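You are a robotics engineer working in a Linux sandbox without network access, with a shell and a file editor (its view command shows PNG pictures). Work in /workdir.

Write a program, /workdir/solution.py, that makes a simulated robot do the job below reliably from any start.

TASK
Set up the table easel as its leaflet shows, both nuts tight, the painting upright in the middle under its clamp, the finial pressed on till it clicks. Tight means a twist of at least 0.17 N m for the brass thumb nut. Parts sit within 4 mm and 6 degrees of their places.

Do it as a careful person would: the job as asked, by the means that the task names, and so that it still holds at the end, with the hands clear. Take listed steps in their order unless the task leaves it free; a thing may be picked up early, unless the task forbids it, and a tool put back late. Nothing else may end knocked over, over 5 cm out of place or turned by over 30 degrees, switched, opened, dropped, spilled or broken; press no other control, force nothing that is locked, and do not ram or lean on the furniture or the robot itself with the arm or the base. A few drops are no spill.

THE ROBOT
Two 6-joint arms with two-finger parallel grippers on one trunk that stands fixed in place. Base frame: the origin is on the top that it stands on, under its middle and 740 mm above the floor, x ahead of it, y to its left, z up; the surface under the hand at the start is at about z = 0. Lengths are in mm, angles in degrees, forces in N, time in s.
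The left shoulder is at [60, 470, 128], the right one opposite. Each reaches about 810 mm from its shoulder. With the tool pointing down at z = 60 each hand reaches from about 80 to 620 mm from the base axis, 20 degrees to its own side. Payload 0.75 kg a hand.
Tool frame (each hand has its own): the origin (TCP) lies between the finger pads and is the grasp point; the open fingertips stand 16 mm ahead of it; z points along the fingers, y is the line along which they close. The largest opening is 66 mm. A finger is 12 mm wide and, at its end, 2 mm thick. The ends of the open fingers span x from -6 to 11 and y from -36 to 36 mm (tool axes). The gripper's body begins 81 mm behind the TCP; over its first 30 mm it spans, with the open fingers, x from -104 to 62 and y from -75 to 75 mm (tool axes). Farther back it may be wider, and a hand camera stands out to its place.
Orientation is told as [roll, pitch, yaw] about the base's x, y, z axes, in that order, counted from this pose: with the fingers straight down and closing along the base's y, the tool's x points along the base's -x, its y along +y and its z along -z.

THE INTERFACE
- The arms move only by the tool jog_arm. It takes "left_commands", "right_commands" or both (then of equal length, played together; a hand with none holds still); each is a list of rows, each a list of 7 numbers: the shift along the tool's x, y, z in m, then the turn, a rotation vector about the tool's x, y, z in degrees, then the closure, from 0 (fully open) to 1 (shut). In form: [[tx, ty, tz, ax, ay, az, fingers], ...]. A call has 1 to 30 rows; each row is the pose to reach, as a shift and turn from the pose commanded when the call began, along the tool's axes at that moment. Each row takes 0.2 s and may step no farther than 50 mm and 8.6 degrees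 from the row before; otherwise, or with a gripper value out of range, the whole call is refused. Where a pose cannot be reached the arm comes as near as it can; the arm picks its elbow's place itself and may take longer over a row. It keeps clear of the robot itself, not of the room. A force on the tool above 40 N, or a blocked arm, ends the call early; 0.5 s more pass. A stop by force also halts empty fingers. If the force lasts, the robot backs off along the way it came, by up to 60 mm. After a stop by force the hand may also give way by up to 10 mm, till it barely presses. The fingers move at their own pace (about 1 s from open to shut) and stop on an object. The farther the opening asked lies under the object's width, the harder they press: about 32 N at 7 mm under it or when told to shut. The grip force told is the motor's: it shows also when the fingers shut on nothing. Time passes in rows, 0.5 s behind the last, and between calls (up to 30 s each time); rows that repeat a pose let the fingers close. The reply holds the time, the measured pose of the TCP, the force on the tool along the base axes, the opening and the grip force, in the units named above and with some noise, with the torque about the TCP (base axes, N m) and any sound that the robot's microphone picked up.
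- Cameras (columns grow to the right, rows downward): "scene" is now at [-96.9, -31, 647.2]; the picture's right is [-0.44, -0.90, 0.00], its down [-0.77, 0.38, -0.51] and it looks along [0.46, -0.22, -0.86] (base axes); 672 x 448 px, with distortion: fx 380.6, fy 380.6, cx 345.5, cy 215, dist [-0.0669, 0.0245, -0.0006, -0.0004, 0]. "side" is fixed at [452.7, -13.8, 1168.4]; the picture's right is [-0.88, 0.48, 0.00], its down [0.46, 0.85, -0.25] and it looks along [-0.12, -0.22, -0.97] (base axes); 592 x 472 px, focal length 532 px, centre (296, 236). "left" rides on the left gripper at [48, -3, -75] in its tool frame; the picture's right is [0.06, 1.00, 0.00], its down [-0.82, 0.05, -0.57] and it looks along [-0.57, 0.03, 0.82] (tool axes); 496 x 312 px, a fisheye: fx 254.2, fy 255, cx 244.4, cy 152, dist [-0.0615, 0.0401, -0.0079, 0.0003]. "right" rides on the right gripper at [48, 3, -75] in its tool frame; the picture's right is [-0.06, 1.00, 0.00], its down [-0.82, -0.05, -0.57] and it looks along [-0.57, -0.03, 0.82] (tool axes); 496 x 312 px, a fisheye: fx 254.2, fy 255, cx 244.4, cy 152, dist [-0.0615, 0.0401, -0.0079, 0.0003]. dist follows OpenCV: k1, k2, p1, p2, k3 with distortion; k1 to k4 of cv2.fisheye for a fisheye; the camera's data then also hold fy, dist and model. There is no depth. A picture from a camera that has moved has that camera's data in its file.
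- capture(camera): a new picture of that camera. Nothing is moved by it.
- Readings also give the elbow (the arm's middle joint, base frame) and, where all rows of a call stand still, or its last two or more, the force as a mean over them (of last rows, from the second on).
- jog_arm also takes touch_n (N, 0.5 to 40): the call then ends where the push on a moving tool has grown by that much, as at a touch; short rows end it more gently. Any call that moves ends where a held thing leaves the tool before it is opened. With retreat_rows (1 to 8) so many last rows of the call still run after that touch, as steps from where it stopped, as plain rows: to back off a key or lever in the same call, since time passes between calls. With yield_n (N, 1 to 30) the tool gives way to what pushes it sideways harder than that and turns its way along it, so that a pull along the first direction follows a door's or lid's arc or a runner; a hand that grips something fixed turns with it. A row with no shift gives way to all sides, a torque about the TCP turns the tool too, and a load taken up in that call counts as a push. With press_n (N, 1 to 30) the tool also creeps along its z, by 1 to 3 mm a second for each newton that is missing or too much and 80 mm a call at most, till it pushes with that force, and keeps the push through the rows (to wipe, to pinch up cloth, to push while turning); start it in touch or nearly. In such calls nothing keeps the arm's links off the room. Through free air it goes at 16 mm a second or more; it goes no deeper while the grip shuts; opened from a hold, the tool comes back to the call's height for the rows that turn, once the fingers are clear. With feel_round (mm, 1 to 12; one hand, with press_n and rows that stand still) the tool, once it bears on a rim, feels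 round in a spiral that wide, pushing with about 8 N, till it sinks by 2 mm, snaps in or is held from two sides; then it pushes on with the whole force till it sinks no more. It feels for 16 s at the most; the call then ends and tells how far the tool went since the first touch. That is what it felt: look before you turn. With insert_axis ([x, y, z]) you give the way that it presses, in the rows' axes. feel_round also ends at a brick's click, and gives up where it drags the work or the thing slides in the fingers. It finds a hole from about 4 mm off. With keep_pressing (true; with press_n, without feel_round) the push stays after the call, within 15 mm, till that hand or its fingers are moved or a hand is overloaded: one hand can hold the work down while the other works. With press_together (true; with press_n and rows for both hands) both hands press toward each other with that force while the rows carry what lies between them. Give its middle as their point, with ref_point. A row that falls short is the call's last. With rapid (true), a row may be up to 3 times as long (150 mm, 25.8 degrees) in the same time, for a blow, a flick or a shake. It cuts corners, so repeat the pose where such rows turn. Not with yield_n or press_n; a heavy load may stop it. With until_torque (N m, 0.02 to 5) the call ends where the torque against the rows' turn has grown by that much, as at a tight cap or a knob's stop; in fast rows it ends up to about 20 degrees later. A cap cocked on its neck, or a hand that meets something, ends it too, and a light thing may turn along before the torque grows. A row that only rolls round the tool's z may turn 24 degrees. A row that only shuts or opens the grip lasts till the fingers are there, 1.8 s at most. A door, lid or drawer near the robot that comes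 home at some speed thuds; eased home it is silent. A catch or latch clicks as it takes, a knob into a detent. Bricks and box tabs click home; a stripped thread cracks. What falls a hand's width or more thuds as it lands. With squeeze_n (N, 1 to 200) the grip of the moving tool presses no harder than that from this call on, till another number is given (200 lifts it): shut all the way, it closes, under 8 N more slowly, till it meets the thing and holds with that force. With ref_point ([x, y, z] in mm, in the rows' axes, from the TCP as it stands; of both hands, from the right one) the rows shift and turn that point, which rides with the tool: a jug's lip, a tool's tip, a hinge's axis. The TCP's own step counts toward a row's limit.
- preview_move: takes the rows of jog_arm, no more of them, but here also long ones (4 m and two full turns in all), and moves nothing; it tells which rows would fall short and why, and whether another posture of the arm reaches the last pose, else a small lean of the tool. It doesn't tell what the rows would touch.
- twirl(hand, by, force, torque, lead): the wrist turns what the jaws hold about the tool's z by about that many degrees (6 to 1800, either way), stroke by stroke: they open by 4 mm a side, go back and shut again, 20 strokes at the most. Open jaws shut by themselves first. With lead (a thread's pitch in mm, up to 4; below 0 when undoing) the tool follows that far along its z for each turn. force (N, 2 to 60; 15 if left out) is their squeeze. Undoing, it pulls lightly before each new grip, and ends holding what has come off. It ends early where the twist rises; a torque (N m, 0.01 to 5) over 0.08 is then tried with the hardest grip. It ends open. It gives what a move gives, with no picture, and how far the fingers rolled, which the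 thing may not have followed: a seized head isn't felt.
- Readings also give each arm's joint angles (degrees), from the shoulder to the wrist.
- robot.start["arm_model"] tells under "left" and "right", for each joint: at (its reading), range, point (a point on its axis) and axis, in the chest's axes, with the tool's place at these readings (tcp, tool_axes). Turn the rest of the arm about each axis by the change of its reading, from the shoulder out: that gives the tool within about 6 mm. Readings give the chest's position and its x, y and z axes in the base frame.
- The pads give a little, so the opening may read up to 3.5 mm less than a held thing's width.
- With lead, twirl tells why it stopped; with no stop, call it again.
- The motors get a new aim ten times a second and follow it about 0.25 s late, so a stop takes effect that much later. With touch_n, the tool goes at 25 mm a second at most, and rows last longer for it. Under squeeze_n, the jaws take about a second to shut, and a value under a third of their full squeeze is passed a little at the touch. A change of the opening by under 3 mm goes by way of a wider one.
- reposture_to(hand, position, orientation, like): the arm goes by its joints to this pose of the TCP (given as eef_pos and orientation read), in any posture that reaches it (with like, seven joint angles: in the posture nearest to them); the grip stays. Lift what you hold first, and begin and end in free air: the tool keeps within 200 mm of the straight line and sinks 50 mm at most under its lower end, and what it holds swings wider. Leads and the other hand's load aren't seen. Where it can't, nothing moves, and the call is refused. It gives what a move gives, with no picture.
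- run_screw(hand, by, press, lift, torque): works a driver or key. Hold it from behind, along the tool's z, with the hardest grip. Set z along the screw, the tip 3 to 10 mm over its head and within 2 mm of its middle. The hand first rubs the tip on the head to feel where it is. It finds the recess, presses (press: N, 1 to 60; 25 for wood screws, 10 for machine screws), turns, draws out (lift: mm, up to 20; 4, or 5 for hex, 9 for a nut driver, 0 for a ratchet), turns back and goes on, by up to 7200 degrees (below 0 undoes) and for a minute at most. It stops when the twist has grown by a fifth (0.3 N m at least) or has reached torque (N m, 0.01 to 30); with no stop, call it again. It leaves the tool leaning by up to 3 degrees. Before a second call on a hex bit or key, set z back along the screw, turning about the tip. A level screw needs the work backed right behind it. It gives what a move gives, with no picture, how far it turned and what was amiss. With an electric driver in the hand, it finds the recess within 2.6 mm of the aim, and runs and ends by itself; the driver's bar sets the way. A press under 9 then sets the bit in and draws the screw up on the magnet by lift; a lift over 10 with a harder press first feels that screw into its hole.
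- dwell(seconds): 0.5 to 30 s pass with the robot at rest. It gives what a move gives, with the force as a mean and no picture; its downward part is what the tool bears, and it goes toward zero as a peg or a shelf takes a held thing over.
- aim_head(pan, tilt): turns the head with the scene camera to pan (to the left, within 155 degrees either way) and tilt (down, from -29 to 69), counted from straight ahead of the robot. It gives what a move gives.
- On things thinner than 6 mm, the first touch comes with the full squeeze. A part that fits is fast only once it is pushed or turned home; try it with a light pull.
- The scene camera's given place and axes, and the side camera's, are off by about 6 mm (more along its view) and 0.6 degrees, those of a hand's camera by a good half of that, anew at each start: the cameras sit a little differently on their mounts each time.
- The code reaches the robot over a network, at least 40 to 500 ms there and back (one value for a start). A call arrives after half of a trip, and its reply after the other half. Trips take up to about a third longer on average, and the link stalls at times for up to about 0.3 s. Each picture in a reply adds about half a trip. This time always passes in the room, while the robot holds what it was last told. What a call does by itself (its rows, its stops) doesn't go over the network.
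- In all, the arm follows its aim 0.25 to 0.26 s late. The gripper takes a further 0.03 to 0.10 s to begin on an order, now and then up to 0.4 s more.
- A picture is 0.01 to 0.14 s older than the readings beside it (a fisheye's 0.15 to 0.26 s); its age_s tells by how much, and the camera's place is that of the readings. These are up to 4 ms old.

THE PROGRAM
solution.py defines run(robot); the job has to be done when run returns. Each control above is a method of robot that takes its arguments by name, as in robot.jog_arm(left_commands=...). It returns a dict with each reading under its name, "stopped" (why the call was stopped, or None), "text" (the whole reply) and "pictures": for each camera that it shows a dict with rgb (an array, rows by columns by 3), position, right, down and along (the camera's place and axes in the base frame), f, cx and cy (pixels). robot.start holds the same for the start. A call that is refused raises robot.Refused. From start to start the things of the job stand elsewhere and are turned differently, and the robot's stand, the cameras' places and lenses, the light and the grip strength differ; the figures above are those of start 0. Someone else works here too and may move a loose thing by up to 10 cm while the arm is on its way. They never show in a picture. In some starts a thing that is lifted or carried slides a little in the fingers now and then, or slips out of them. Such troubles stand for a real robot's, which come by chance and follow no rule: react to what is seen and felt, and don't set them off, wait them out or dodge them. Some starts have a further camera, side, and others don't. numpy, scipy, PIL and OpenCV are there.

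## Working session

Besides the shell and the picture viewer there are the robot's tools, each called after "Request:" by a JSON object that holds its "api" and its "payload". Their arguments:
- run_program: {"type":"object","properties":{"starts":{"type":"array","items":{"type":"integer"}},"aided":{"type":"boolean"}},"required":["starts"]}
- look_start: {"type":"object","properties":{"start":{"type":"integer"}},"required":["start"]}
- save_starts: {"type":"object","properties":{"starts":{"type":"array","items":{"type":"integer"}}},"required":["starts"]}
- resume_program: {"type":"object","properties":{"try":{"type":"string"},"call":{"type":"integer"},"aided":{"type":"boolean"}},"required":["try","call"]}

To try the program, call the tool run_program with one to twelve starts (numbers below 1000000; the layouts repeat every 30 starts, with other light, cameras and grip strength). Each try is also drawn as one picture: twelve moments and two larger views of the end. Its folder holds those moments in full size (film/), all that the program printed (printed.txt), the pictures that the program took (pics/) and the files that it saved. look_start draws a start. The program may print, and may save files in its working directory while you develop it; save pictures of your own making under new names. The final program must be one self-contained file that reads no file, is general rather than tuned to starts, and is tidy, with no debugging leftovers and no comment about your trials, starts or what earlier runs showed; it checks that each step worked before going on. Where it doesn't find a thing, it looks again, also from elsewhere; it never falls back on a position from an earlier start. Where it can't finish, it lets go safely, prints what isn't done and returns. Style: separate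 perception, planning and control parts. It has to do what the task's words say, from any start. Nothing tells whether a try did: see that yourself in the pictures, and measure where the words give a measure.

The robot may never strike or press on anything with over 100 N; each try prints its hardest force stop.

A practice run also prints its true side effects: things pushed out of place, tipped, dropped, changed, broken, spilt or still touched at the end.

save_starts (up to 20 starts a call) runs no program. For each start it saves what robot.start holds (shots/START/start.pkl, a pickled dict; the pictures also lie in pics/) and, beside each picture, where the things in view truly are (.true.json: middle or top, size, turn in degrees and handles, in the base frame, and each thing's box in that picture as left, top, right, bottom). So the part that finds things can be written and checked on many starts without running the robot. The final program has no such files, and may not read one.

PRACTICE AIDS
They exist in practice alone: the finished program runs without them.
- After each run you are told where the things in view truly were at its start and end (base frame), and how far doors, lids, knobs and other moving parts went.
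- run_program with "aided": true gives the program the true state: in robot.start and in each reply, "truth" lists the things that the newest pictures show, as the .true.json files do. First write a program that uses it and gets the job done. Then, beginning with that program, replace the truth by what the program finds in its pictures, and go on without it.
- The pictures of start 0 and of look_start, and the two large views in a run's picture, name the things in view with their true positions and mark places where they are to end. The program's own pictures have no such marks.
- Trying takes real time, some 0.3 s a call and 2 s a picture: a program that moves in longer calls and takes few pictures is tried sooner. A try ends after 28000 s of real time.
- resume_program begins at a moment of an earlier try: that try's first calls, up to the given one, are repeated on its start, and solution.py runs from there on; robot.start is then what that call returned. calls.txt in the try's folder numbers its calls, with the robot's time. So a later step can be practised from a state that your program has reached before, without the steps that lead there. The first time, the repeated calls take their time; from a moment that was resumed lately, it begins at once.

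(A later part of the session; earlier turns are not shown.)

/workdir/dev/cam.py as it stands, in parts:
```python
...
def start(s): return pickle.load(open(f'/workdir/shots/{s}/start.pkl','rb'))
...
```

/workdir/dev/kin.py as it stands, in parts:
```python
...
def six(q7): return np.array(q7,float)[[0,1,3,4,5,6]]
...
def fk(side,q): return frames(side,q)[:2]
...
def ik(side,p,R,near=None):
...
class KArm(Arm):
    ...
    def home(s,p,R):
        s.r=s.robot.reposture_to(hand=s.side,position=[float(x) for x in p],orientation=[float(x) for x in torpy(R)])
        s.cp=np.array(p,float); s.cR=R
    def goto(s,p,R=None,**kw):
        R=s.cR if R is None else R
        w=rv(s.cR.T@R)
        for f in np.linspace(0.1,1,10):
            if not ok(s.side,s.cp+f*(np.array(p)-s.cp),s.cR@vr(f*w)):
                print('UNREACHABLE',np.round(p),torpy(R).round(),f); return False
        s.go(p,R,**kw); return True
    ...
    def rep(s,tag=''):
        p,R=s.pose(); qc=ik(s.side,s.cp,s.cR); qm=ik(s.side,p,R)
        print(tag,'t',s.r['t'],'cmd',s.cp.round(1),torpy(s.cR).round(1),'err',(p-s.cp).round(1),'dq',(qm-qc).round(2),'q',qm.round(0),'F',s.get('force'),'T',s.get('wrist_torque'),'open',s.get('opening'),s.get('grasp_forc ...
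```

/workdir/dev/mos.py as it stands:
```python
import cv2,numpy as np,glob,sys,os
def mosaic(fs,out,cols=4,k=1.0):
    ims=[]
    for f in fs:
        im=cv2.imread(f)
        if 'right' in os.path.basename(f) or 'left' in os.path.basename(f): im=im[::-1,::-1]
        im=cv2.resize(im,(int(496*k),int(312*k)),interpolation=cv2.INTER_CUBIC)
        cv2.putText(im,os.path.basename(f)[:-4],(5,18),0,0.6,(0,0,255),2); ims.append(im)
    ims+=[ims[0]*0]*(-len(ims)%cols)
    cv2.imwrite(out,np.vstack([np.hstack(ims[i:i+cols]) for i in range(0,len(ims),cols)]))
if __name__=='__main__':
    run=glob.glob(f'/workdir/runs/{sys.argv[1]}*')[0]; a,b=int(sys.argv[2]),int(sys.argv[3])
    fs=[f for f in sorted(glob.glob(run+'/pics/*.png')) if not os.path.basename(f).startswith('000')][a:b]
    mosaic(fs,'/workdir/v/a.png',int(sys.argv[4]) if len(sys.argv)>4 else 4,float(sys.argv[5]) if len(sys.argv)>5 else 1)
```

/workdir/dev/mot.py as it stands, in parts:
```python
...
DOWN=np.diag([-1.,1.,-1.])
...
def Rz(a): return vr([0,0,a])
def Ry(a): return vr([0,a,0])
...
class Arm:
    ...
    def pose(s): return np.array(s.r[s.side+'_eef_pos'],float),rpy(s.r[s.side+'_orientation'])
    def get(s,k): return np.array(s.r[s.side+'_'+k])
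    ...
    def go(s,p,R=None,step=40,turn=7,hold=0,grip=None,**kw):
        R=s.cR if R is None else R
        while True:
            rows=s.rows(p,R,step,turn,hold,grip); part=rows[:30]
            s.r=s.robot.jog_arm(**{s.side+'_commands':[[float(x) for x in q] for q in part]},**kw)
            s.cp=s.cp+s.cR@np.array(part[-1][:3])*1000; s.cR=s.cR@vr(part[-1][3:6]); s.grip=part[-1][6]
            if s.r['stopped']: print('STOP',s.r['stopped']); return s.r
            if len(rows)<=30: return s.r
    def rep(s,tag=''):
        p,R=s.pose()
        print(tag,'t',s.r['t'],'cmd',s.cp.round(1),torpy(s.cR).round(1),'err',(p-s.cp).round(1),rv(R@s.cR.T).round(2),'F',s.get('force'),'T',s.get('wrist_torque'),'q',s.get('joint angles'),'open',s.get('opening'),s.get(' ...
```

View /workdir/v/a.png

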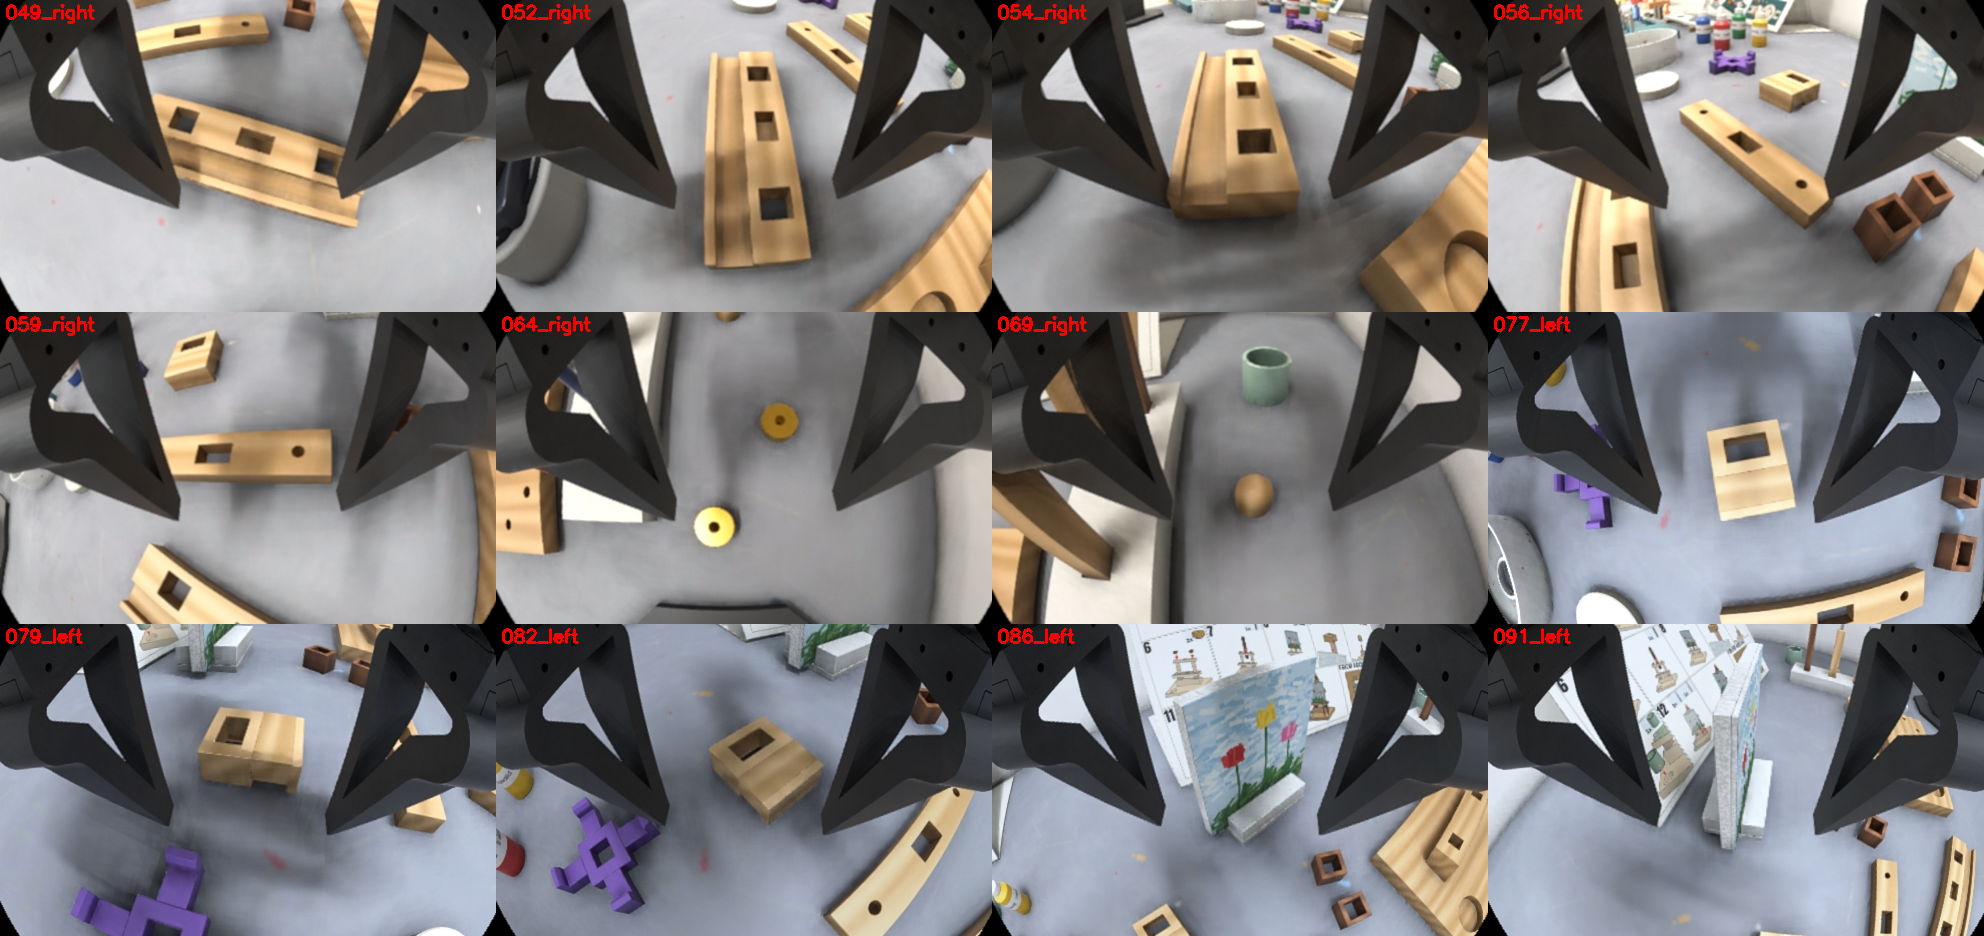

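View /workdir/runs/005_start2/film.png

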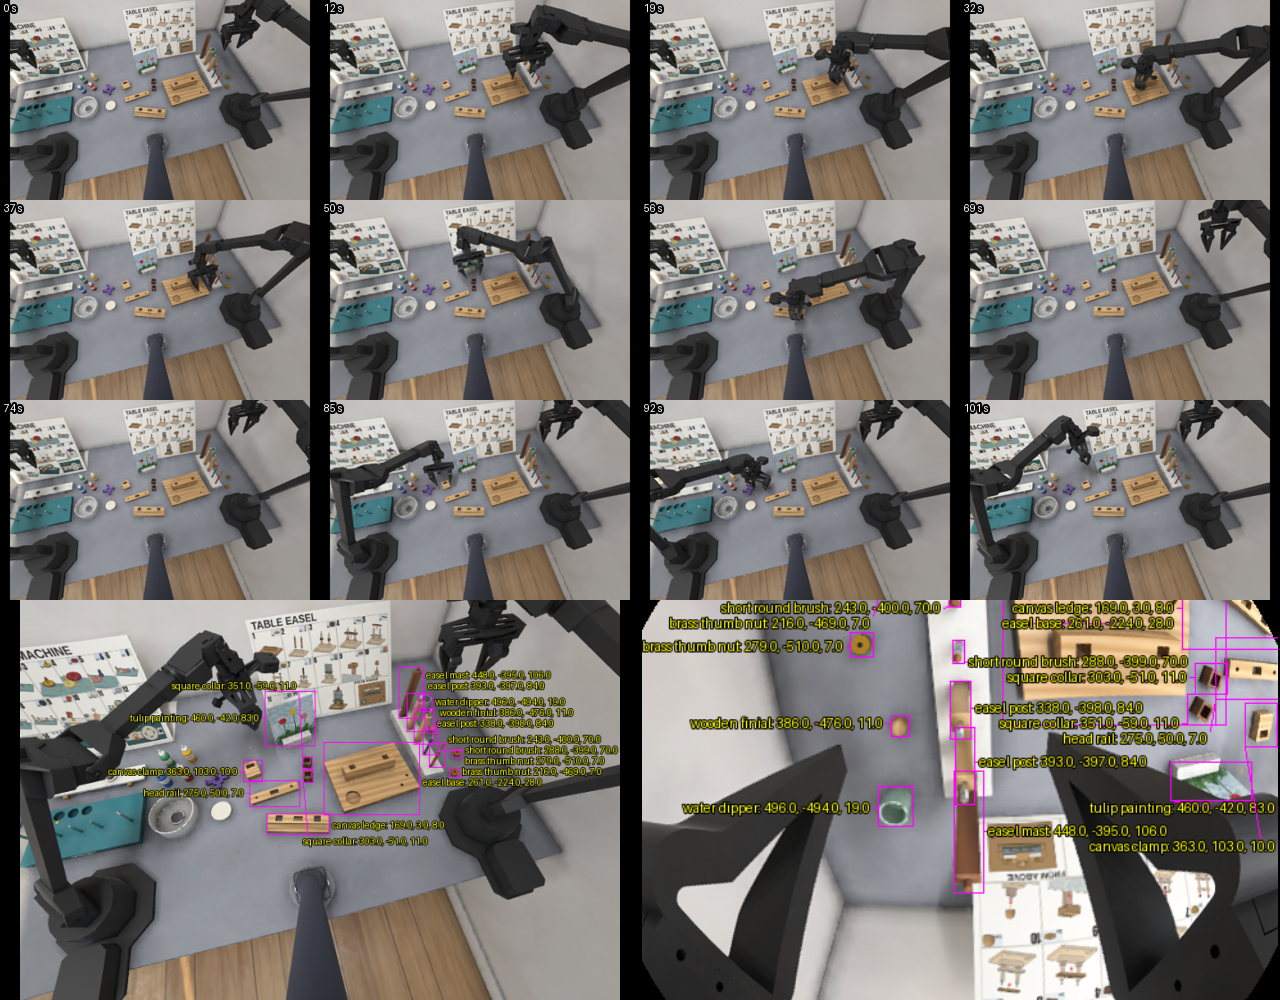

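```bash
cd /workdir; cat > solution.py <<'E'
import sys; sys.path.insert(0,'/workdir/dev')
from kin import *
import os,pickle
def run(robot):
    t0=time.time()
    a=KArm(robot,'right'); l=KArm(robot,'left')
    a.home([290,-400,330],DOWN); l.home([390,400,300],DOWN)
    # finger pictures against the plain table
    a.goto([150,-250,260],Ry(20)@DOWN,hold=2)
    for g in (0,0.3,0.6,1.0):
        a.go(a.cp,grip=g,hold=6); a.rep(); robot.capture(camera='right')
    a.go(a.cp,grip=0,hold=4)
    # gripper portraits
    a.goto([250,-170,260],DOWN,hold=1)
    l.goto([250,200,330],Rz(-90)@Ry(-30)@DOWN); l.goto([250,-20,330],Rz(-90)@Ry(-55)@DOWN,hold=2); l.rep()
    for yaw in (0,45,90,135):
        a.goto([250,-170,260],Rz(yaw)@DOWN,hold=2); a.rep(); robot.capture(camera='left')
        if yaw in (0,90): robot.capture(camera='scene')
    a.go(a.cp,Rz(90)@DOWN,grip=0.7,hold=5); robot.capture(camera='left')
    a.go(a.cp,Rz(0)@DOWN,grip=0,hold=1)
    l.goto([250,200,330],Rz(-90)@Ry(-30)@DOWN)
    log=[]
    for p0,R0 in (([290,-200,230],Ry(10)@DOWN),([300,20,100],Rz(60)@DOWN)):
        a.goto([p0[0],p0[1],240],R0); a.goto(p0,R0,hold=2)
        q=ik('right',a.cp,a.cR)
        seq=[0.3]*10+[-0.3]*14+[0.1]*30+[1.0,0,0,0.05,0.05,0.05,0.05,-3,0,-0.05,-0.05,-0.05,-0.1,-0.1,3,-3]
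        for d in seq:
            q=q+d*np.array([0.5,1,0.7,0.5,0.5,0.5]); p,R=fk('right',q); a.go(p,R,hold=1)
            log.append((q.copy(),a.pose(),six(a.get('joint angles')),a.get('force'),a.r['t']))
    pickle.dump(log,open('log.pkl','wb'))
    print(time.time()-t0)
E
```

```text
(no output)
```

Request:
{"api": "run_program", "payload": {"starts": [10,23]}}

```text
start 10: the program ran to its end; ended at 185 s after 172 calls; force stops 0; side effects: none; picture: runs/006_start10/film.png
truly, at the start (base frame, mm): easel base middle [333.0, -156.0, 28.0], turned -88.0 degrees; easel post middle [237.0, -355.0, 84.0], turned -83.0 degrees; square collar middle [455.0, -37.0, 11.0], turned -103.0 degrees; easel post middle [292.0, -348.0, 84.0], turned -83.0 degrees; square collar middle [355.0, 75.0, 11.0], turned -82.0 degrees; canvas ledge middle [113.0, -43.0, 8.0], turned -87.0 degrees; head rail middle [266.0, 72.0, 7.0], turned -120.0 degrees; easel mast middle [346.0, -342.0, 106.0], turned -83.0 degrees; tulip painting middle [520.0, 58.0, 83.0], turned -79.0 degrees; canvas clamp middle [375.0, 167.0, 10.0], turned -56.0 degrees; water dipper middle [441.0, -429.0, 19.0], turned -88.0 degrees; short round brush middle [143.0, -366.0, 70.0], turned -83.0 degrees; short round brush middle [188.0, -360.0, 70.0], turned -83.0 degrees; brass thumb nut middle [236.0, -463.0, 7.0], turned -12.0 degrees; brass thumb nut middle [298.0, -475.0, 7.0], turned 13.0 degrees; wooden finial middle [426.0, -319.0, 11.0], turned 0.0 degrees
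truly, at the end (base frame, mm): easel base middle [333.0, -156.0, 28.0], turned -88.0 degrees; easel post middle [237.0, -355.0, 84.0], turned -83.0 degrees; square collar middle [455.0, -37.0, 11.0], turned -103.0 degrees; easel post middle [292.0, -348.0, 84.0], turned -83.0 degrees; square collar middle [355.0, 75.0, 11.0], turned -82.0 degrees; canvas ledge middle [113.0, -43.0, 8.0], turned -87.0 degrees; head rail middle [266.0, 72.0, 7.0], turned -120.0 degrees; easel mast middle [346.0, -342.0, 106.0], turned -83.0 degrees; tulip painting middle [520.0, 58.0, 83.0], turned -79.0 degrees; canvas clamp middle [375.0, 167.0, 10.0], turned -56.0 degrees; water dipper middle [441.0, -429.0, 19.0], turned -88.0 degrees; short round brush middle [143.0, -366.0, 70.0], turned -83.0 degrees; short round brush middle [188.0, -360.0, 70.0], turned -83.0 degrees; brass thumb nut middle [236.0, -463.0, 7.0], turned -12.0 degrees; brass thumb nut middle [298.0, -475.0, 7.0], turned 13.0 degrees; wooden finial middle [426.0, -319.0, 11.0], turned 0.0 degrees
 t 6.6 cmd [ 150. -250.  260.] [ 0. 20.  0.] err [-0.2 -1.9 -1.3] dq [-0.09 -0.29  0.49 -0.19 -0.11  0.  ] q [ 54. -17. 104.  16. 104.  57.] F [ 0.  -0.4  0.9] T [-0.14  0.01  0.05] open 65.7 0.0
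 t 9.1 cmd [ 150. -250.  260.] [ 0. 20.  0.] err [-0.5 -1.4 -1.9] dq [ 0.04 -0.13  0.48 -0.18 -0.1   0.18] q [ 54. -17. 104.  16. 104.  57.] F [-1.1 -1.  -0.6] T [ 0.06 -0.01 -0.02] open 45.6 0.0
 t 11.4 cmd [ 150. -250.  260.] [ 0. 20.  0.] err [-0.5 -1.2 -2.2] dq [ 0.02 -0.15  0.56 -0.14 -0.23  0.16] q [ 54. -17. 104.  17. 104.  57.] F [ 0.  -0.5  1.2] T [-0.1   0.06  0.06] open 26.0 0.1
 t 13.9 cmd [ 150. -250.  260.] [ 0. 20.  0.] err [-0.5 -1.1 -2.5] dq [ 0.03 -0.14  0.6  -0.14 -0.29  0.15] q [ 54. -17. 104.  17. 104.  57.] F [-1.   0.1  0.2] T [-0.02  0.01 -0.03] open 0.0 25.7
 t 23.6 cmd [250. -20. 330.] [ -0. -55. -90.] err [ 1.2  2.1 -9.9] dq [-0.21  0.21  0.92 -0.23  0.27 -0.08] q [ 60.   4.  83.  33.  48. -42.] F [-1.5  3.9 -2.4] T [ 0.13  0.03 -0.07] open 66.0 0.0
 t 24.7 cmd [ 250. -170.  260.] [0. 0. 0.] err [-0.5 -3.8 -4.6] dq [-0.41 -0.16  1.08  0.27 -0.04 -0.29] q [57. -1. 86.  0. 96. 57.] F [-0.8 -2.5 -1.3] T [-0.07  0.08  0.02] open 65.8 0.0
 t 27.4 cmd [ 250. -170.  260.] [ 0.  0. 45.] err [-0.9 -1.6 -5.2] dq [-0.01  0.1   0.88 -0.02 -0.16  0.29] q [58. -0. 85. -0. 96. 13.] F [-2.  -3.8 -3.7] T [ 0.11 -0.02 -0.03] open 65.8 0.1
 t 29.9 cmd [ 250. -170.  260.] [ 0.  0. 90.] err [-0.8 -1.3 -4.8] dq [-0.06  0.14  0.76  0.1  -0.12  0.15] q [ 58.  -0.  85.   0.  96. -32.] F [-1.1 -1.4 -0.7] T [0.   0.01 0.  ] open 65.8 0.0
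 t 32.5 cmd [ 250. -170.  260.] [  0.   0. 135.] err [-0.5 -1.  -4.4] dq [-0.06  0.24  0.56  0.08  0.    0.24] q [ 58.  -0.  85.   0.  96. -77.] F [-1.7 -2.2 -1.3] T [-0.01  0.03 -0.04] open 65.8 0.1
UNREACHABLE [300  20 240] [ 0.  0. 60.] 0.9
184.24999356269836

start 23: the program ran to its end; ended at 233 s after 172 calls; force stops 0; side effects: none; picture: runs/006_start23/film.png
truly, at the start (base frame, mm): easel base middle [256.0, -171.0, 28.0], turned -82.0 degrees; easel post middle [239.0, -358.0, 84.0], turned -93.0 degrees; square collar middle [388.0, -10.0, 11.0], turned -115.0 degrees; easel post middle [294.0, -361.0, 84.0], turned -93.0 degrees; square collar middle [389.0, 82.0, 11.0], turned -60.0 degrees; canvas ledge middle [214.0, 72.0, 8.0], turned -91.0 degrees; head rail middle [285.0, 36.0, 7.0], turned -89.0 degrees; easel mast middle [349.0, -363.0, 106.0], turned -93.0 degrees; tulip painting middle [520.0, 45.0, 83.0], turned -104.0 degrees; canvas clamp middle [413.0, 163.0, 10.0], turned -75.0 degrees; water dipper middle [402.0, -459.0, 19.0], turned -96.0 degrees; short round brush middle [144.0, -354.0, 70.0], turned -93.0 degrees; short round brush middle [189.0, -356.0, 70.0], turned -93.0 degrees; brass thumb nut middle [209.0, -477.0, 7.0], turned -13.0 degrees; brass thumb nut middle [344.0, -477.0, 7.0], turned -9.0 degrees; wooden finial middle [430.0, -324.0, 11.0], turned 23.0 degrees
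truly, at the end (base frame, mm): easel base middle [256.0, -171.0, 28.0], turned -82.0 degrees; easel post middle [239.0, -358.0, 84.0], turned -93.0 degrees; square collar middle [388.0, -10.0, 11.0], turned -115.0 degrees; easel post middle [294.0, -361.0, 84.0], turned -93.0 degrees; square collar middle [389.0, 82.0, 11.0], turned -60.0 degrees; canvas ledge middle [214.0, 72.0, 8.0], turned -91.0 degrees; head rail middle [285.0, 36.0, 7.0], turned -89.0 degrees; easel mast middle [349.0, -363.0, 106.0], turned -93.0 degrees; tulip painting middle [520.0, 45.0, 83.0], turned -104.0 degrees; canvas clamp middle [413.0, 163.0, 10.0], turned -75.0 degrees; water dipper middle [402.0, -459.0, 19.0], turned -96.0 degrees; short round brush middle [144.0, -354.0, 70.0], turned -93.0 degrees; short round brush middle [189.0, -356.0, 70.0], turned -93.0 degrees; brass thumb nut middle [209.0, -477.0, 7.0], turned -13.0 degrees; brass thumb nut middle [344.0, -477.0, 7.0], turned -9.0 degrees; wooden finial middle [430.0, -324.0, 11.0], turned 23.0 degrees
 t 7.5 cmd [ 150. -250.  260.] [ 0. 20.  0.] err [1.2 1.9 0.4] dq [ 0.3   0.55 -0.62 -0.32  0.18  0.31] q [ 55. -16. 103.  16. 104.  57.] F [ 1.6 -1.1  1.9] T [-0.1   0.04  0.07] open 66.0 0.1
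 t 10.5 cmd [ 150. -250.  260.] [ 0. 20.  0.] err [ 1.   2.5 -0.8] dq [ 0.23  0.71 -0.47 -0.09  0.06  0.23] q [ 54. -16. 103.  17. 104.  57.] F [ 1.6 -0.1  2. ] T [-0.08  0.07  0.04] open 46.0 0.1
 t 13.7 cmd [ 150. -250.  260.] [ 0. 20.  0.] err [ 0.7  2.4 -1.5] dq [ 0.32  0.71 -0.34 -0.14 -0.    0.25] q [ 55. -16. 103.  17. 104.  57.] F [1.  0.4 2. ] T [-0.09  0.04  0.02] open 26.0 0.0
 t 16.9 cmd [ 150. -250.  260.] [ 0. 20.  0.] err [ 0.6  2.4 -1.8] dq [ 0.28  0.73 -0.28 -0.07 -0.02  0.21] q [ 55. -16. 103.  17. 104.  57.] F [-1.2  0.   0.2] T [-0.01  0.01 -0.02] open 0.1 25.6
 t 28.2 cmd [250. -20. 330.] [ -0. -55. -90.] err [  1.    1.1 -11.1] dq [-0.12  0.41  0.85 -0.27  0.23  0.13] q [ 60.   4.  83.  33.  48. -42.] F [-1.6  3.4 -2. ] T [ 0.13  0.   -0.04] open 66.2 0.1
 t 29.6 cmd [ 250. -170.  260.] [0. 0. 0.] err [-1.9 -3.  -5. ] dq [-0.03 -0.2   1.2   0.05 -0.14  0.17] q [58. -1. 86.  0. 96. 58.] F [-1.9 -2.9 -0.6] T [-0.03  0.06  0.02] open 66.2 0.0
 t 33.4 cmd [ 250. -170.  260.] [ 0.  0. 45.] err [-0.9 -1.5 -4.4] dq [-0.08 -0.03  0.88  0.14 -0.27  0.33] q [58. -1. 85.  0. 96. 13.] F [-2.1 -4.3 -3.3] T [ 0.06 -0.09  0.02] open 66.2 0.1
 t 36.5 cmd [ 250. -170.  260.] [ 0.  0. 90.] err [ 0.1 -1.5 -5.2] dq [-0.09  0.27  0.68 -0.09 -0.06  0.1 ] q [ 58.  -0.  85.  -0.  96. -32.] F [-0.2 -1.6  0.2] T [-0.07  0.06  0.  ] open 66.2 0.0
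 t 40.2 cmd [ 250. -170.  260.] [  0.   0. 135.] err [ 0.2 -1.1 -5.1] dq [-0.06  0.32  0.6  -0.11 -0.07  0.43] q [ 58.  -0.  85.  -0.  96. -77.] F [-0.4 -1.1 -0.1] T [-0.14  0.03  0.  ] open 66.2 0.1
UNREACHABLE [300  20 240] [ 0.  0. 60.] 0.9
214.9536690711975
```

```bash
cd /workdir; ls -la --time-style=full-iso runs/006_start*/ | grep -E "log|printed|solution"; python3 dev/mos.py 006_start23 0 12; python3 -c "import matplotlib; print(matplotlib.__version__)"
```

```text
-rw-r--r-- 1 agent agent   53602 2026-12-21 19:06:46.327392371 +0000 log.pkl
-rw-r--r-- 1 agent agent    1819 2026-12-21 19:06:46.327392371 +0000 printed.txt
-rw-r--r-- 1 agent agent    1514 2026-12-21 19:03:39.940094740 +0000 solution.py
-rw-r--r-- 1 agent agent   53602 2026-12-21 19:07:16.899392074 +0000 log.pkl
-rw-r--r-- 1 agent agent    1819 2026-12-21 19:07:16.903392074 +0000 printed.txt
-rw-r--r-- 1 agent agent    1514 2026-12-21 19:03:39.971454608 +0000 solution.pyTraceback (most recent call last):
  File "<string>", line 1, in <module>
    import matplotlib; print(matplotlib.__version__)
    ^^^^^^^^^^^^^^^^^
ModuleNotFoundError: No module named 'matplotlib'
```

View /workdir/v/a.png

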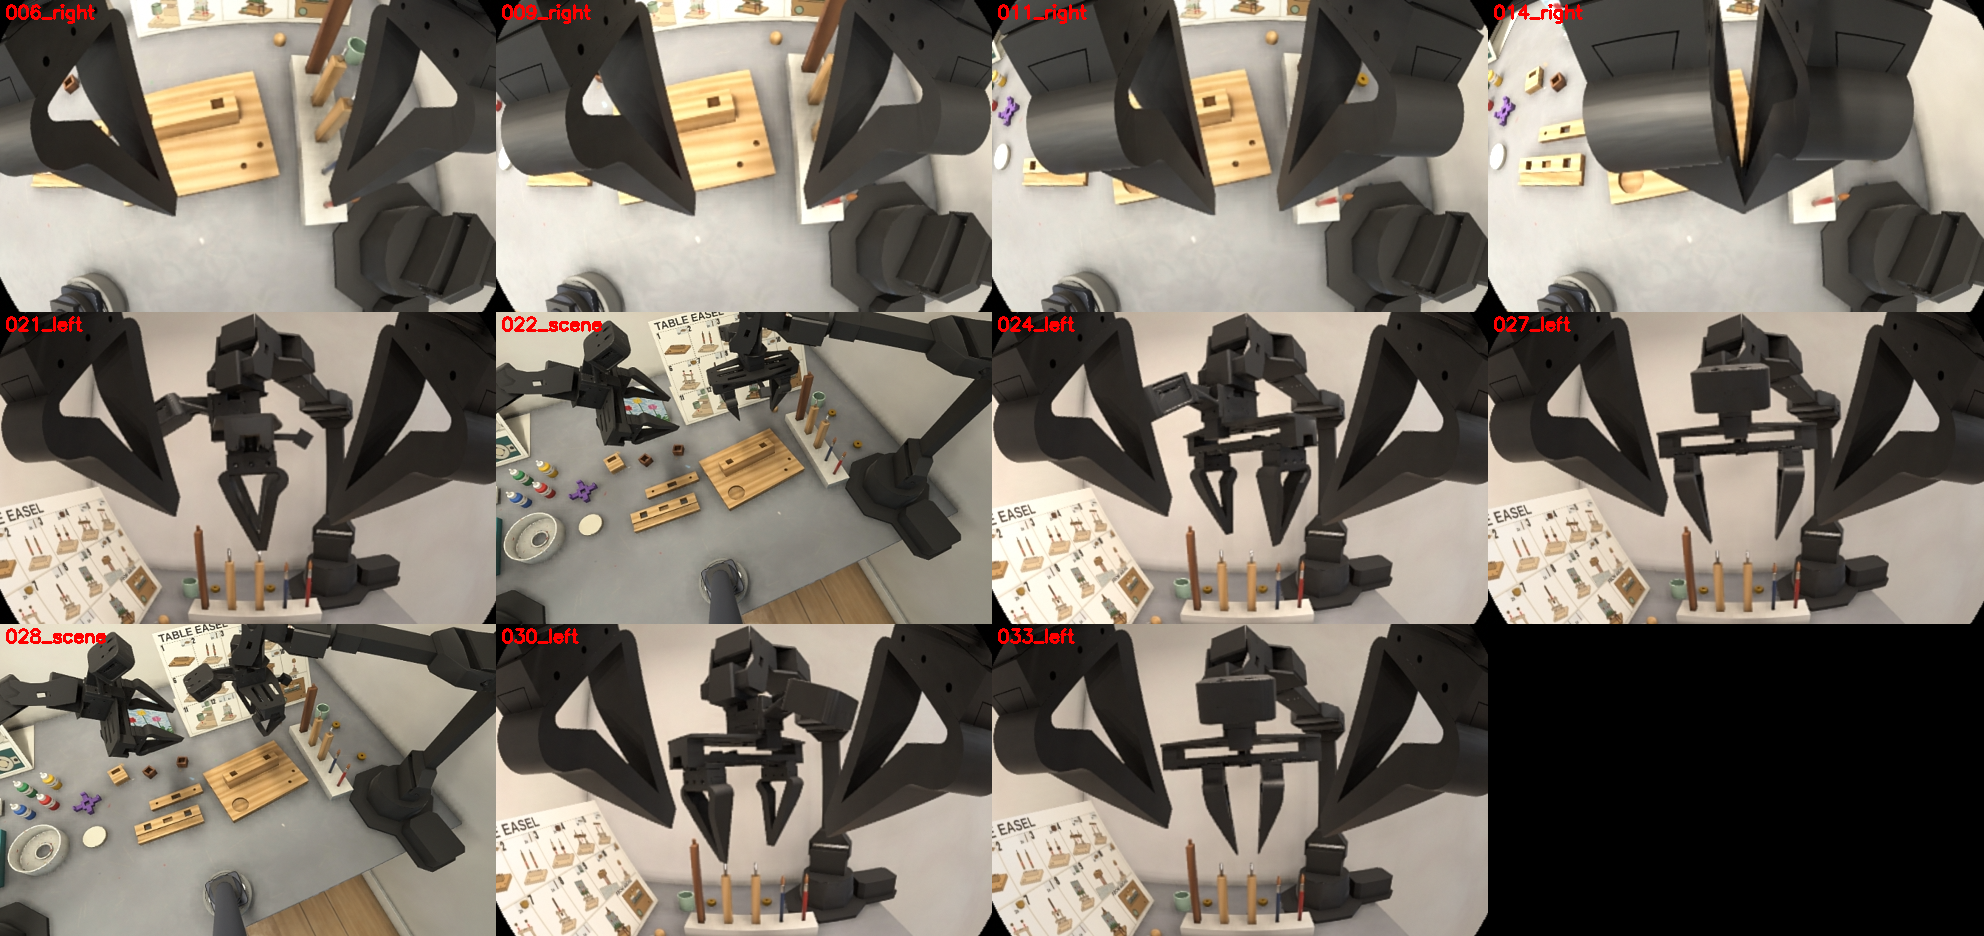

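```bash
cd /workdir; cat > dev/plot.py <<'E'
import numpy as np,cv2
COL=[(0,0,255),(0,150,0),(255,0,0),(0,160,220),(200,0,200),(160,160,0),(0,0,0)]
def plot(series,w=640,h=300,title='',pts=False):
    im=np.full((h,w,3),255,np.uint8)
    X=np.concatenate([np.asarray(s[0],float) for s in series]);Y=np.concatenate([np.asarray(s[1],float) for s in series])
    x0,x1,y0,y1=X.min(),X.max()+1e-9,Y.min(),Y.max()+1e-9
    f=lambda x,y:(int(50+(x-x0)/(x1-x0)*(w-60)),int(h-20-(y-y0)/(y1-y0)*(h-40)))
    for y in np.linspace(y0,y1,6): cv2.line(im,f(x0,y),f(x1,y),(220,220,220)); cv2.putText(im,'%.2f'%y,(0,f(x0,y)[1]),0,0.4,(0,0,0))
    for x in np.linspace(x0,x1,6): cv2.putText(im,'%.1f'%x,(f(x,y0)[0]-15,h-4),0,0.4,(0,0,0))
    for i,s in enumerate(series):
        P=[f(x,y) for x,y in zip(*s[:2])]
        if not pts: cv2.polylines(im,[np.array(P)],False,COL[i%7],1,cv2.LINE_AA)
        for p in P: cv2.circle(im,p,2,COL[i%7],-1)
    cv2.putText(im,title,(60,14),0,0.5,(0,0,0)); return im
def grid(ims,cols,out='/workdir/v/a.png'):
    ims=ims+[ims[0]*0]*(-len(ims)%cols)
    cv2.imwrite(out,np.vstack([np.hstack(ims[i:i+cols]) for i in range(0,len(ims),cols)]))
E
python3 - <<'E'
import sys; sys.path.insert(0,'dev')
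from kin import *; from plot import *; import pickle
log=pickle.load(open('runs/006_start10/log.pkl','rb')); n=len(log)//2
ims=[]
for part in (log[:n],log[n:]):
    qc=np.array([l[0] for l in part]); qm=np.array([ik('right',*l[1]) for l in part]); qr=np.array([l[2] for l in part]); x=np.arange(len(qc))
    for j in range(6): ims.append(plot([(x,qc[:,j]),(x,qm[:,j]),(x,qr[:,j])],title='j%d'%j))
grid(ims,3)
print([l[4] for l in log[:5]])
E
```

```text
[44.0, 45.0, 46.0, 47.0, 48.0]
```

View /workdir/v/a.png

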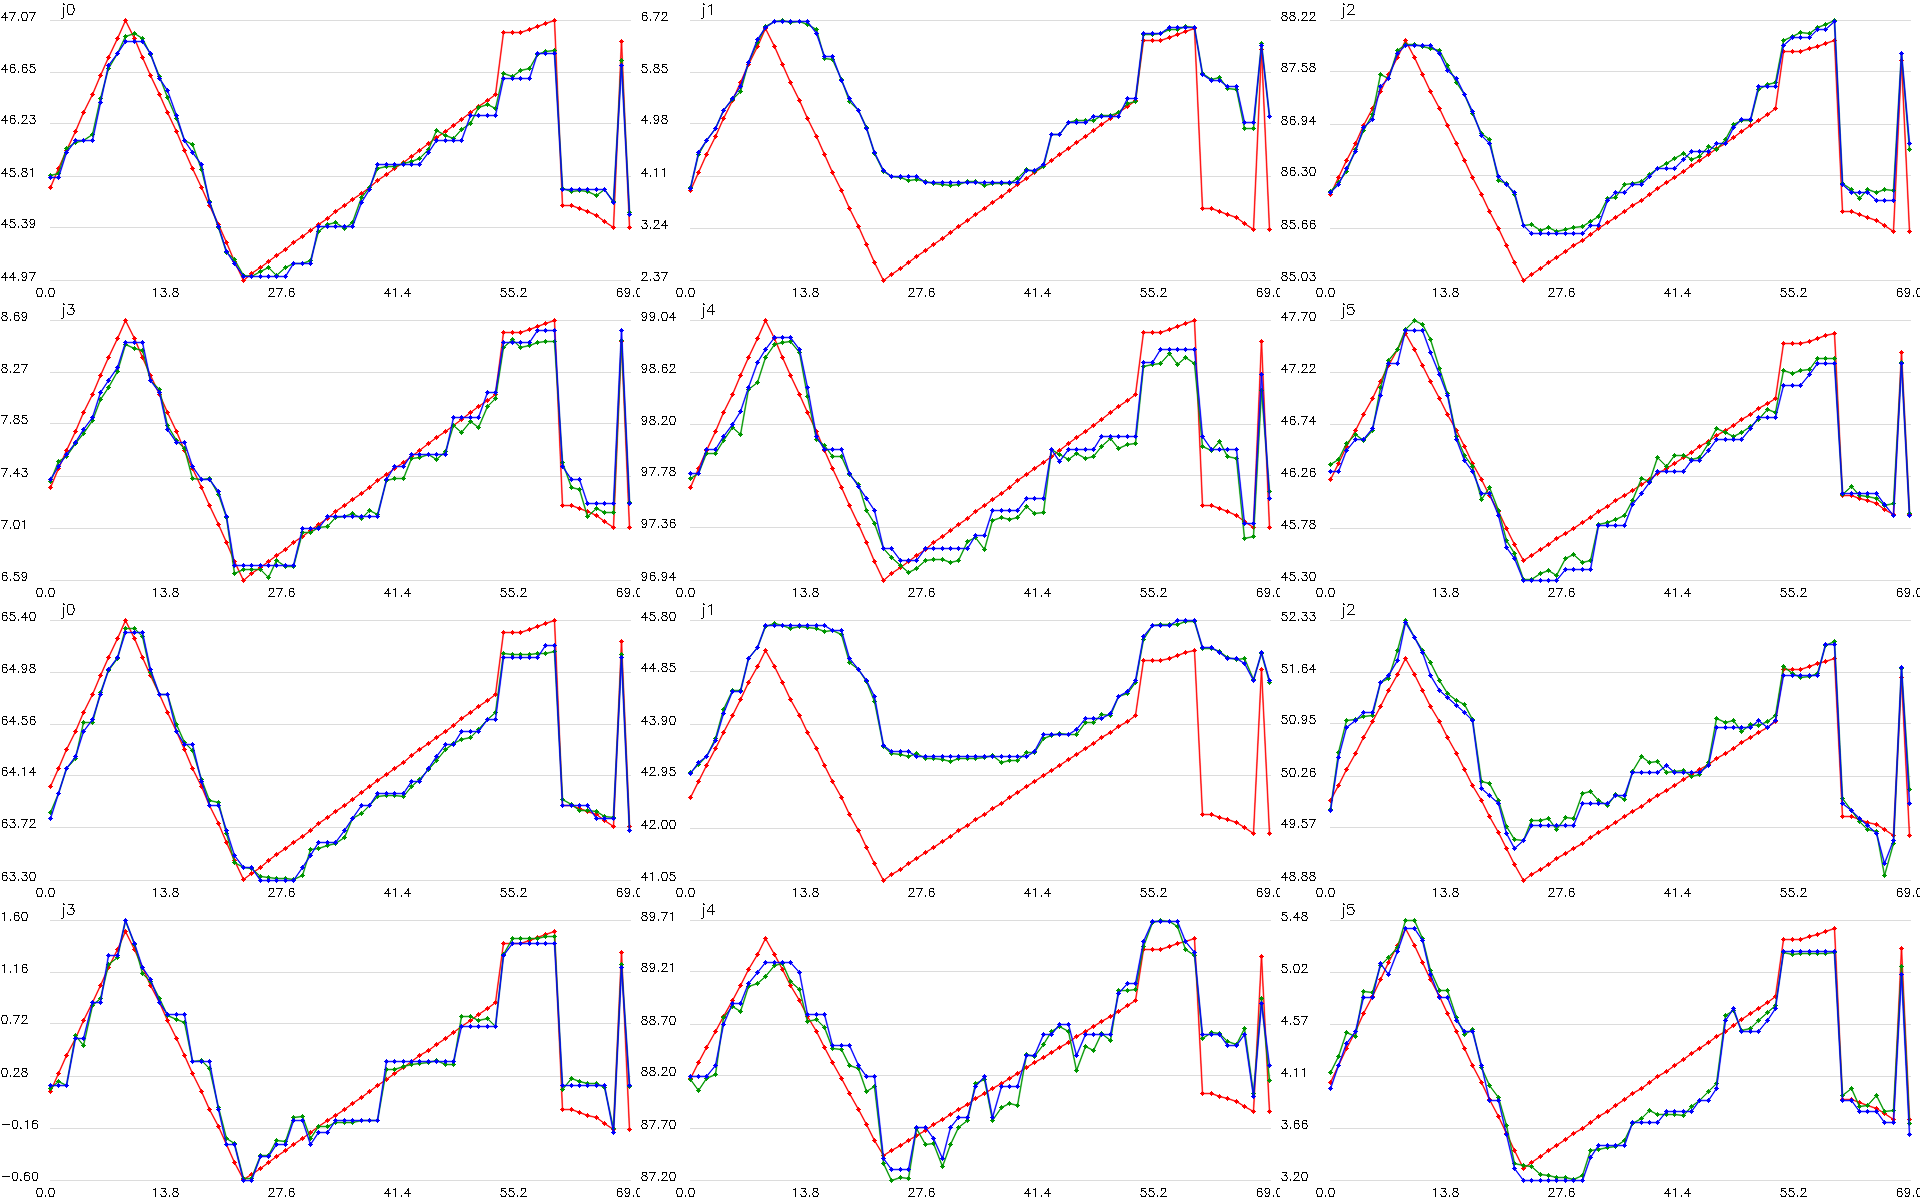

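```bash
cd /workdir; mkdir -p src; cat > src/p10_geometry.py <<'E'
# ----------------------------------------------------------------------------
# Geometry: poses, solids and shapes (mm, degrees, 4 x 4 matrices)
# ----------------------------------------------------------------------------
X, Y, Z = np.eye(3)


def turn(vector):
    """Rotation matrix of a rotation vector."""
    return cv2.Rodrigues(np.radians(np.asarray(vector, float)))[0]


def turn_vector(matrix):
    return Rotation.from_matrix(matrix[:3, :3]).as_rotvec(degrees=True)


def pose(position=(0, 0, 0), rotation=None):
    result = np.eye(4)
    result[:3, 3] = position
    if rotation is not None:
        result[:3, :3] = rotation[:3, :3]
    return result


def shift(x=0.0, y=0.0, z=0.0):
    return pose((x, y, z))


def spin(axis, angle):
    return pose(rotation=turn(axis * angle))


def inverse(frame):
    return pose(-frame[:3, :3].T @ frame[:3, 3], frame[:3, :3].T)


def apply(frame, points):
    return np.asarray(points, float) @ frame[:3, :3].T + frame[:3, 3]


def from_twist(twist):
    return pose(twist[:3], turn(twist[3:]))


def to_twist(frame):
    return np.r_[frame[:3, 3], turn_vector(frame)]


def moved(frame, offset):
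    """The frame shifted along the axes that it is told in."""
    return pose(frame[:3, 3] + offset, frame)


def blend(start, end, share):
    swing = turn_vector(start[:3, :3].T @ end[:3, :3])
    return pose(start[:3, 3] + share * (end[:3, 3] - start[:3, 3]), start[:3, :3] @ turn(share * swing))


def lying(x, y, yaw, z=0.0):
    return pose((x, y, z), turn(Z * yaw))


def yaw_of(frame):
    return np.degrees(np.arctan2(frame[1, 0], frame[0, 0]))


def angle_between(a, b):
    return np.degrees(np.arctan2(np.linalg.norm(np.cross(a, b)), np.dot(a, b)))


def wrapped(angle, period=360.0):
    return (angle + period / 2) % period - period / 2


def unit(vectors):
    return vectors / np.maximum(np.linalg.norm(vectors, axis=-1, keepdims=True), 1e-12)


class Convex:
    """A convex solid: its planes, and points along its creases with the two faces that meet there."""

    SPACING = 2.0

    def __init__(self, normals, offsets, creases, frame, rings=()):
        frame = np.eye(4) if frame is None else frame
        rotation = frame[:3, :3]
        self.frame = frame
        self.normals = np.asarray(normals, float) @ rotation.T
        self.offsets = np.asarray(offsets, float) + self.normals @ frame[:3, 3]
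        self.points = apply(frame, creases[0])
        self.tangents, self.face_a, self.face_b = (part @ rotation.T for part in creases[1:])
        self.rings = np.array(rings, float)

    def distance(self, points):
        """Signed distance, exact before the faces and a lower bound elsewhere."""
        return (points @ self.normals.T - self.offsets).max(axis=-1)

    def span(self, origins, directions):
        """Where rays enter and leave the solid."""
        rate = directions @ self.normals.T
        rate[np.abs(rate) < 1e-9] = 1e-9
        reach = (self.offsets - origins @ self.normals.T) / rate
        return np.where(rate < 0, reach, -np.inf).max(axis=1), np.where(rate > 0, reach, np.inf).min(axis=1)

    def outline(self, eye):
        """Points, tangents and normals where the sight from eye grazes a turned solid."""
        eye = apply(inverse(self.frame), eye)
        bearing, away = np.arctan2(eye[1], eye[0]), max(np.hypot(eye[0], eye[1]), 1e-6)
        radius, height, slope = self.rings.T
        cosine = (radius + slope * (eye[2] - height)) / away
        radius, height, slope, cosine = (part[np.abs(cosine) < 1] for part in (radius, height, slope, cosine))
        angle = np.r_[bearing + np.arccos(cosine), bearing - np.arccos(cosine)]
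        radius, height, slope = np.tile([radius, height, slope], 2)
        points = np.c_[radius * np.cos(angle), radius * np.sin(angle), height]
        normals = unit(np.c_[np.cos(angle), np.sin(angle), -slope])
        tangents = unit(np.cross(normals, points - eye))
        rotation = self.frame[:3, :3]
        return apply(self.frame, points), tangents @ rotation.T, normals @ rotation.T


def spread(length, spacing):
    """Evenly spaced shares of a length that keep off its ends."""
    count = int(np.clip(round(length / spacing), 2, 48))
    return (np.arange(count) + 0.7) / (count + 0.4)


def block(xs, ys, zs, frame=None):
    limits = np.array([xs, ys, zs], float)
    axes, creases = np.eye(3), []
    for along in range(3):
        a, b = (along + 1) % 3, (along + 2) % 3
        low, high = limits[along]
        for i, j in itertools.product((0, 1), repeat=2):
            for share in spread(high - low, Convex.SPACING):
                point = axes[along] * (low + share * (high - low)) + axes[a] * limits[a, i] + axes[b] * limits[b, j]
                creases.append((point, axes[along], axes[a] * (2 * i - 1), axes[b] * (2 * j - 1)))
    normals, offsets = np.r_[axes, -axes], np.r_[limits[:, 1], -limits[:, 0]]
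    return Convex(normals, offsets, np.array(creases).transpose(1, 0, 2), frame)


def bar(width, depth, zs, x=0.0, y=0.0, frame=None):
    return block((x - width / 2, x + width / 2), (y - depth / 2, y + depth / 2), zs, frame)


def turned(profile, frame=None, sides=16):
    """A convex solid of revolution about z, from its (radius, height) profile, bottom to top."""
    profile = np.array(profile, float)
    around = np.arange(sides) * 2 * np.pi / sides
    normals, offsets, rings, creases = [Z, -Z], [profile[-1, 1], -profile[0, 1]], [], []
    for (r0, z0), (r1, z1) in zip(profile, profile[1:]):
        slope = (r1 - r0) / (z1 - z0)
        side = unit(np.c_[np.cos(around), np.sin(around), np.full(sides, -slope)])
        normals.extend(side)
        offsets.extend([(0.99 * r0 - slope * z0) / np.hypot(1, slope)] * sides)
        for share in spread(np.hypot(r1 - r0, z1 - z0), Convex.SPACING):
            rings.append((r0 + share * (r1 - r0), z0 + share * (z1 - z0), slope))
    for (radius, height), face in ((profile[0], -Z), (profile[-1], Z)):
        count = int(np.clip(2 * np.pi * radius / Convex.SPACING, 16, 48))
        for angle in np.arange(count) * 2 * np.pi / count:
            out = np.array([np.cos(angle), np.sin(angle), 0])
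            creases.append((radius * out + height * Z, np.cross(Z, out), out, face))
    return Convex(normals, offsets, np.array(creases).transpose(1, 0, 2), frame, rings)


def rod(diameter, zs, x=0.0, y=0.0, frame=None):
    place = shift(x, y) if frame is None else frame @ shift(x, y)
    return turned([(diameter / 2, zs[0]), (diameter / 2, zs[1])], place)


class Shape:
    """A rigid part: convex solids with convex holes cut out of them."""

    def __init__(self, solids, holes=()):
        self.solids, self.holes = list(solids), list(holes)
        pieces = self.solids + self.holes
        points, tangents, face_a, face_b = (np.concatenate([getattr(piece, name) for piece in pieces])
                                            for name in ("points", "tangents", "face_a", "face_b"))
        corners = [unit(i * face_a + j * face_b) for i, j in itertools.product((1, -1), repeat=2)]
        filled = np.array([self.contains(points + 0.4 * corner) for corner in corners])
        self.is_crease = filled.sum(axis=0) % 2 == 1
        outward = unit(sum(np.where(inside[:, None], -corner, corner) for inside, corner in zip(filled, corners)))
        self.points, self.tangents, self.outward = (part[self.is_crease] for part in (points, tangents, outward))
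        hull = np.concatenate([solid.points for solid in self.solids])
        self.low, self.high = hull.min(axis=0), hull.max(axis=0)
        self.centre = (self.low + self.high) / 2
        self.radius = np.linalg.norm(self.high - self.low) / 2

    def distance(self, points):
        return np.min([solid.distance(points) for solid in self.solids], axis=0)

    def contains(self, points):
        inside = self.distance(points) < 0
        for hole in self.holes:
            inside &= hole.distance(points) > 0
        return inside

    def edges(self, eye):
        """Creases and round outlines as they may show from eye: points, tangents, outward directions."""
        parts = [(self.points, self.tangents, self.outward)]
        for solid in self.solids:
            if len(solid.rings):
                points, tangents, normals = solid.outline(eye)
                free = ~self.contains(points + 0.3 * normals)
                parts.append((points[free], tangents[free], normals[free]))
        return tuple(np.concatenate(part) for part in zip(*parts))

    def hides(self, points, eye):
        """Whether the shape lies between the points and the eye."""
        directions = eye - points
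        length = np.linalg.norm(directions, axis=1)
        directions = directions / length[:, None]
        hidden = np.zeros(len(points), bool)
        near = np.linalg.norm(np.cross(self.centre - points, directions), axis=1) < self.radius
        if not near.any():
            return hidden
        points, directions, length = points[near], directions[near], length[near]
        gaps = [hole.span(points, directions) for hole in self.holes]
        for solid in self.solids:
            enter, leave = solid.span(points, directions)
            enter, leave = np.maximum(enter, 0), np.minimum(leave, length)
            through = leave - enter
            for gap_in, gap_out in gaps:
                through = through - np.maximum(np.minimum(leave, gap_out) - np.maximum(enter, gap_in), 0)
            hidden[near] |= through > 0.05
        return hidden
E
cat > src/p00_head.py <<'E'
import itertools

import cv2
import numpy as np
from scipy.spatial.transform import Rotation
E
cat > dev/zoom.py <<'E'
import cv2,sys,glob,numpy as np
def zoom(f,x=0,y=0,w=496,h=312,k=2,ticks=True):
    im=cv2.imread(f) if isinstance(f,str) else f
    z=cv2.resize(im[y:y+h,x:x+w],None,fx=k,fy=k,interpolation=cv2.INTER_CUBIC)
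    if ticks:
        for u in range((x//20+1)*20,x+w,20): cv2.line(z,(int((u-x+.5)*k),0),(int((u-x+.5)*k),6),(0,0,255)); cv2.putText(z,str(u),(int((u-x)*k)-10,18),0,0.35,(0,0,255))
        for v in range((y//20+1)*20,y+h,20): cv2.line(z,(0,int((v-y+.5)*k)),(6,int((v-y+.5)*k)),(0,0,255)); cv2.putText(z,str(v),(8,int((v-y)*k)+5),0,0.35,(0,0,255))
    return z
E
python3 - <<'E'
import sys; sys.path.insert(0,'dev')
from zoom import *; from plot import grid
grid([zoom(f'runs/005_start2/pics/{n:03d}_right.png') for n in (20,23,30,37)],2)
E
```

```text
(no output)
```

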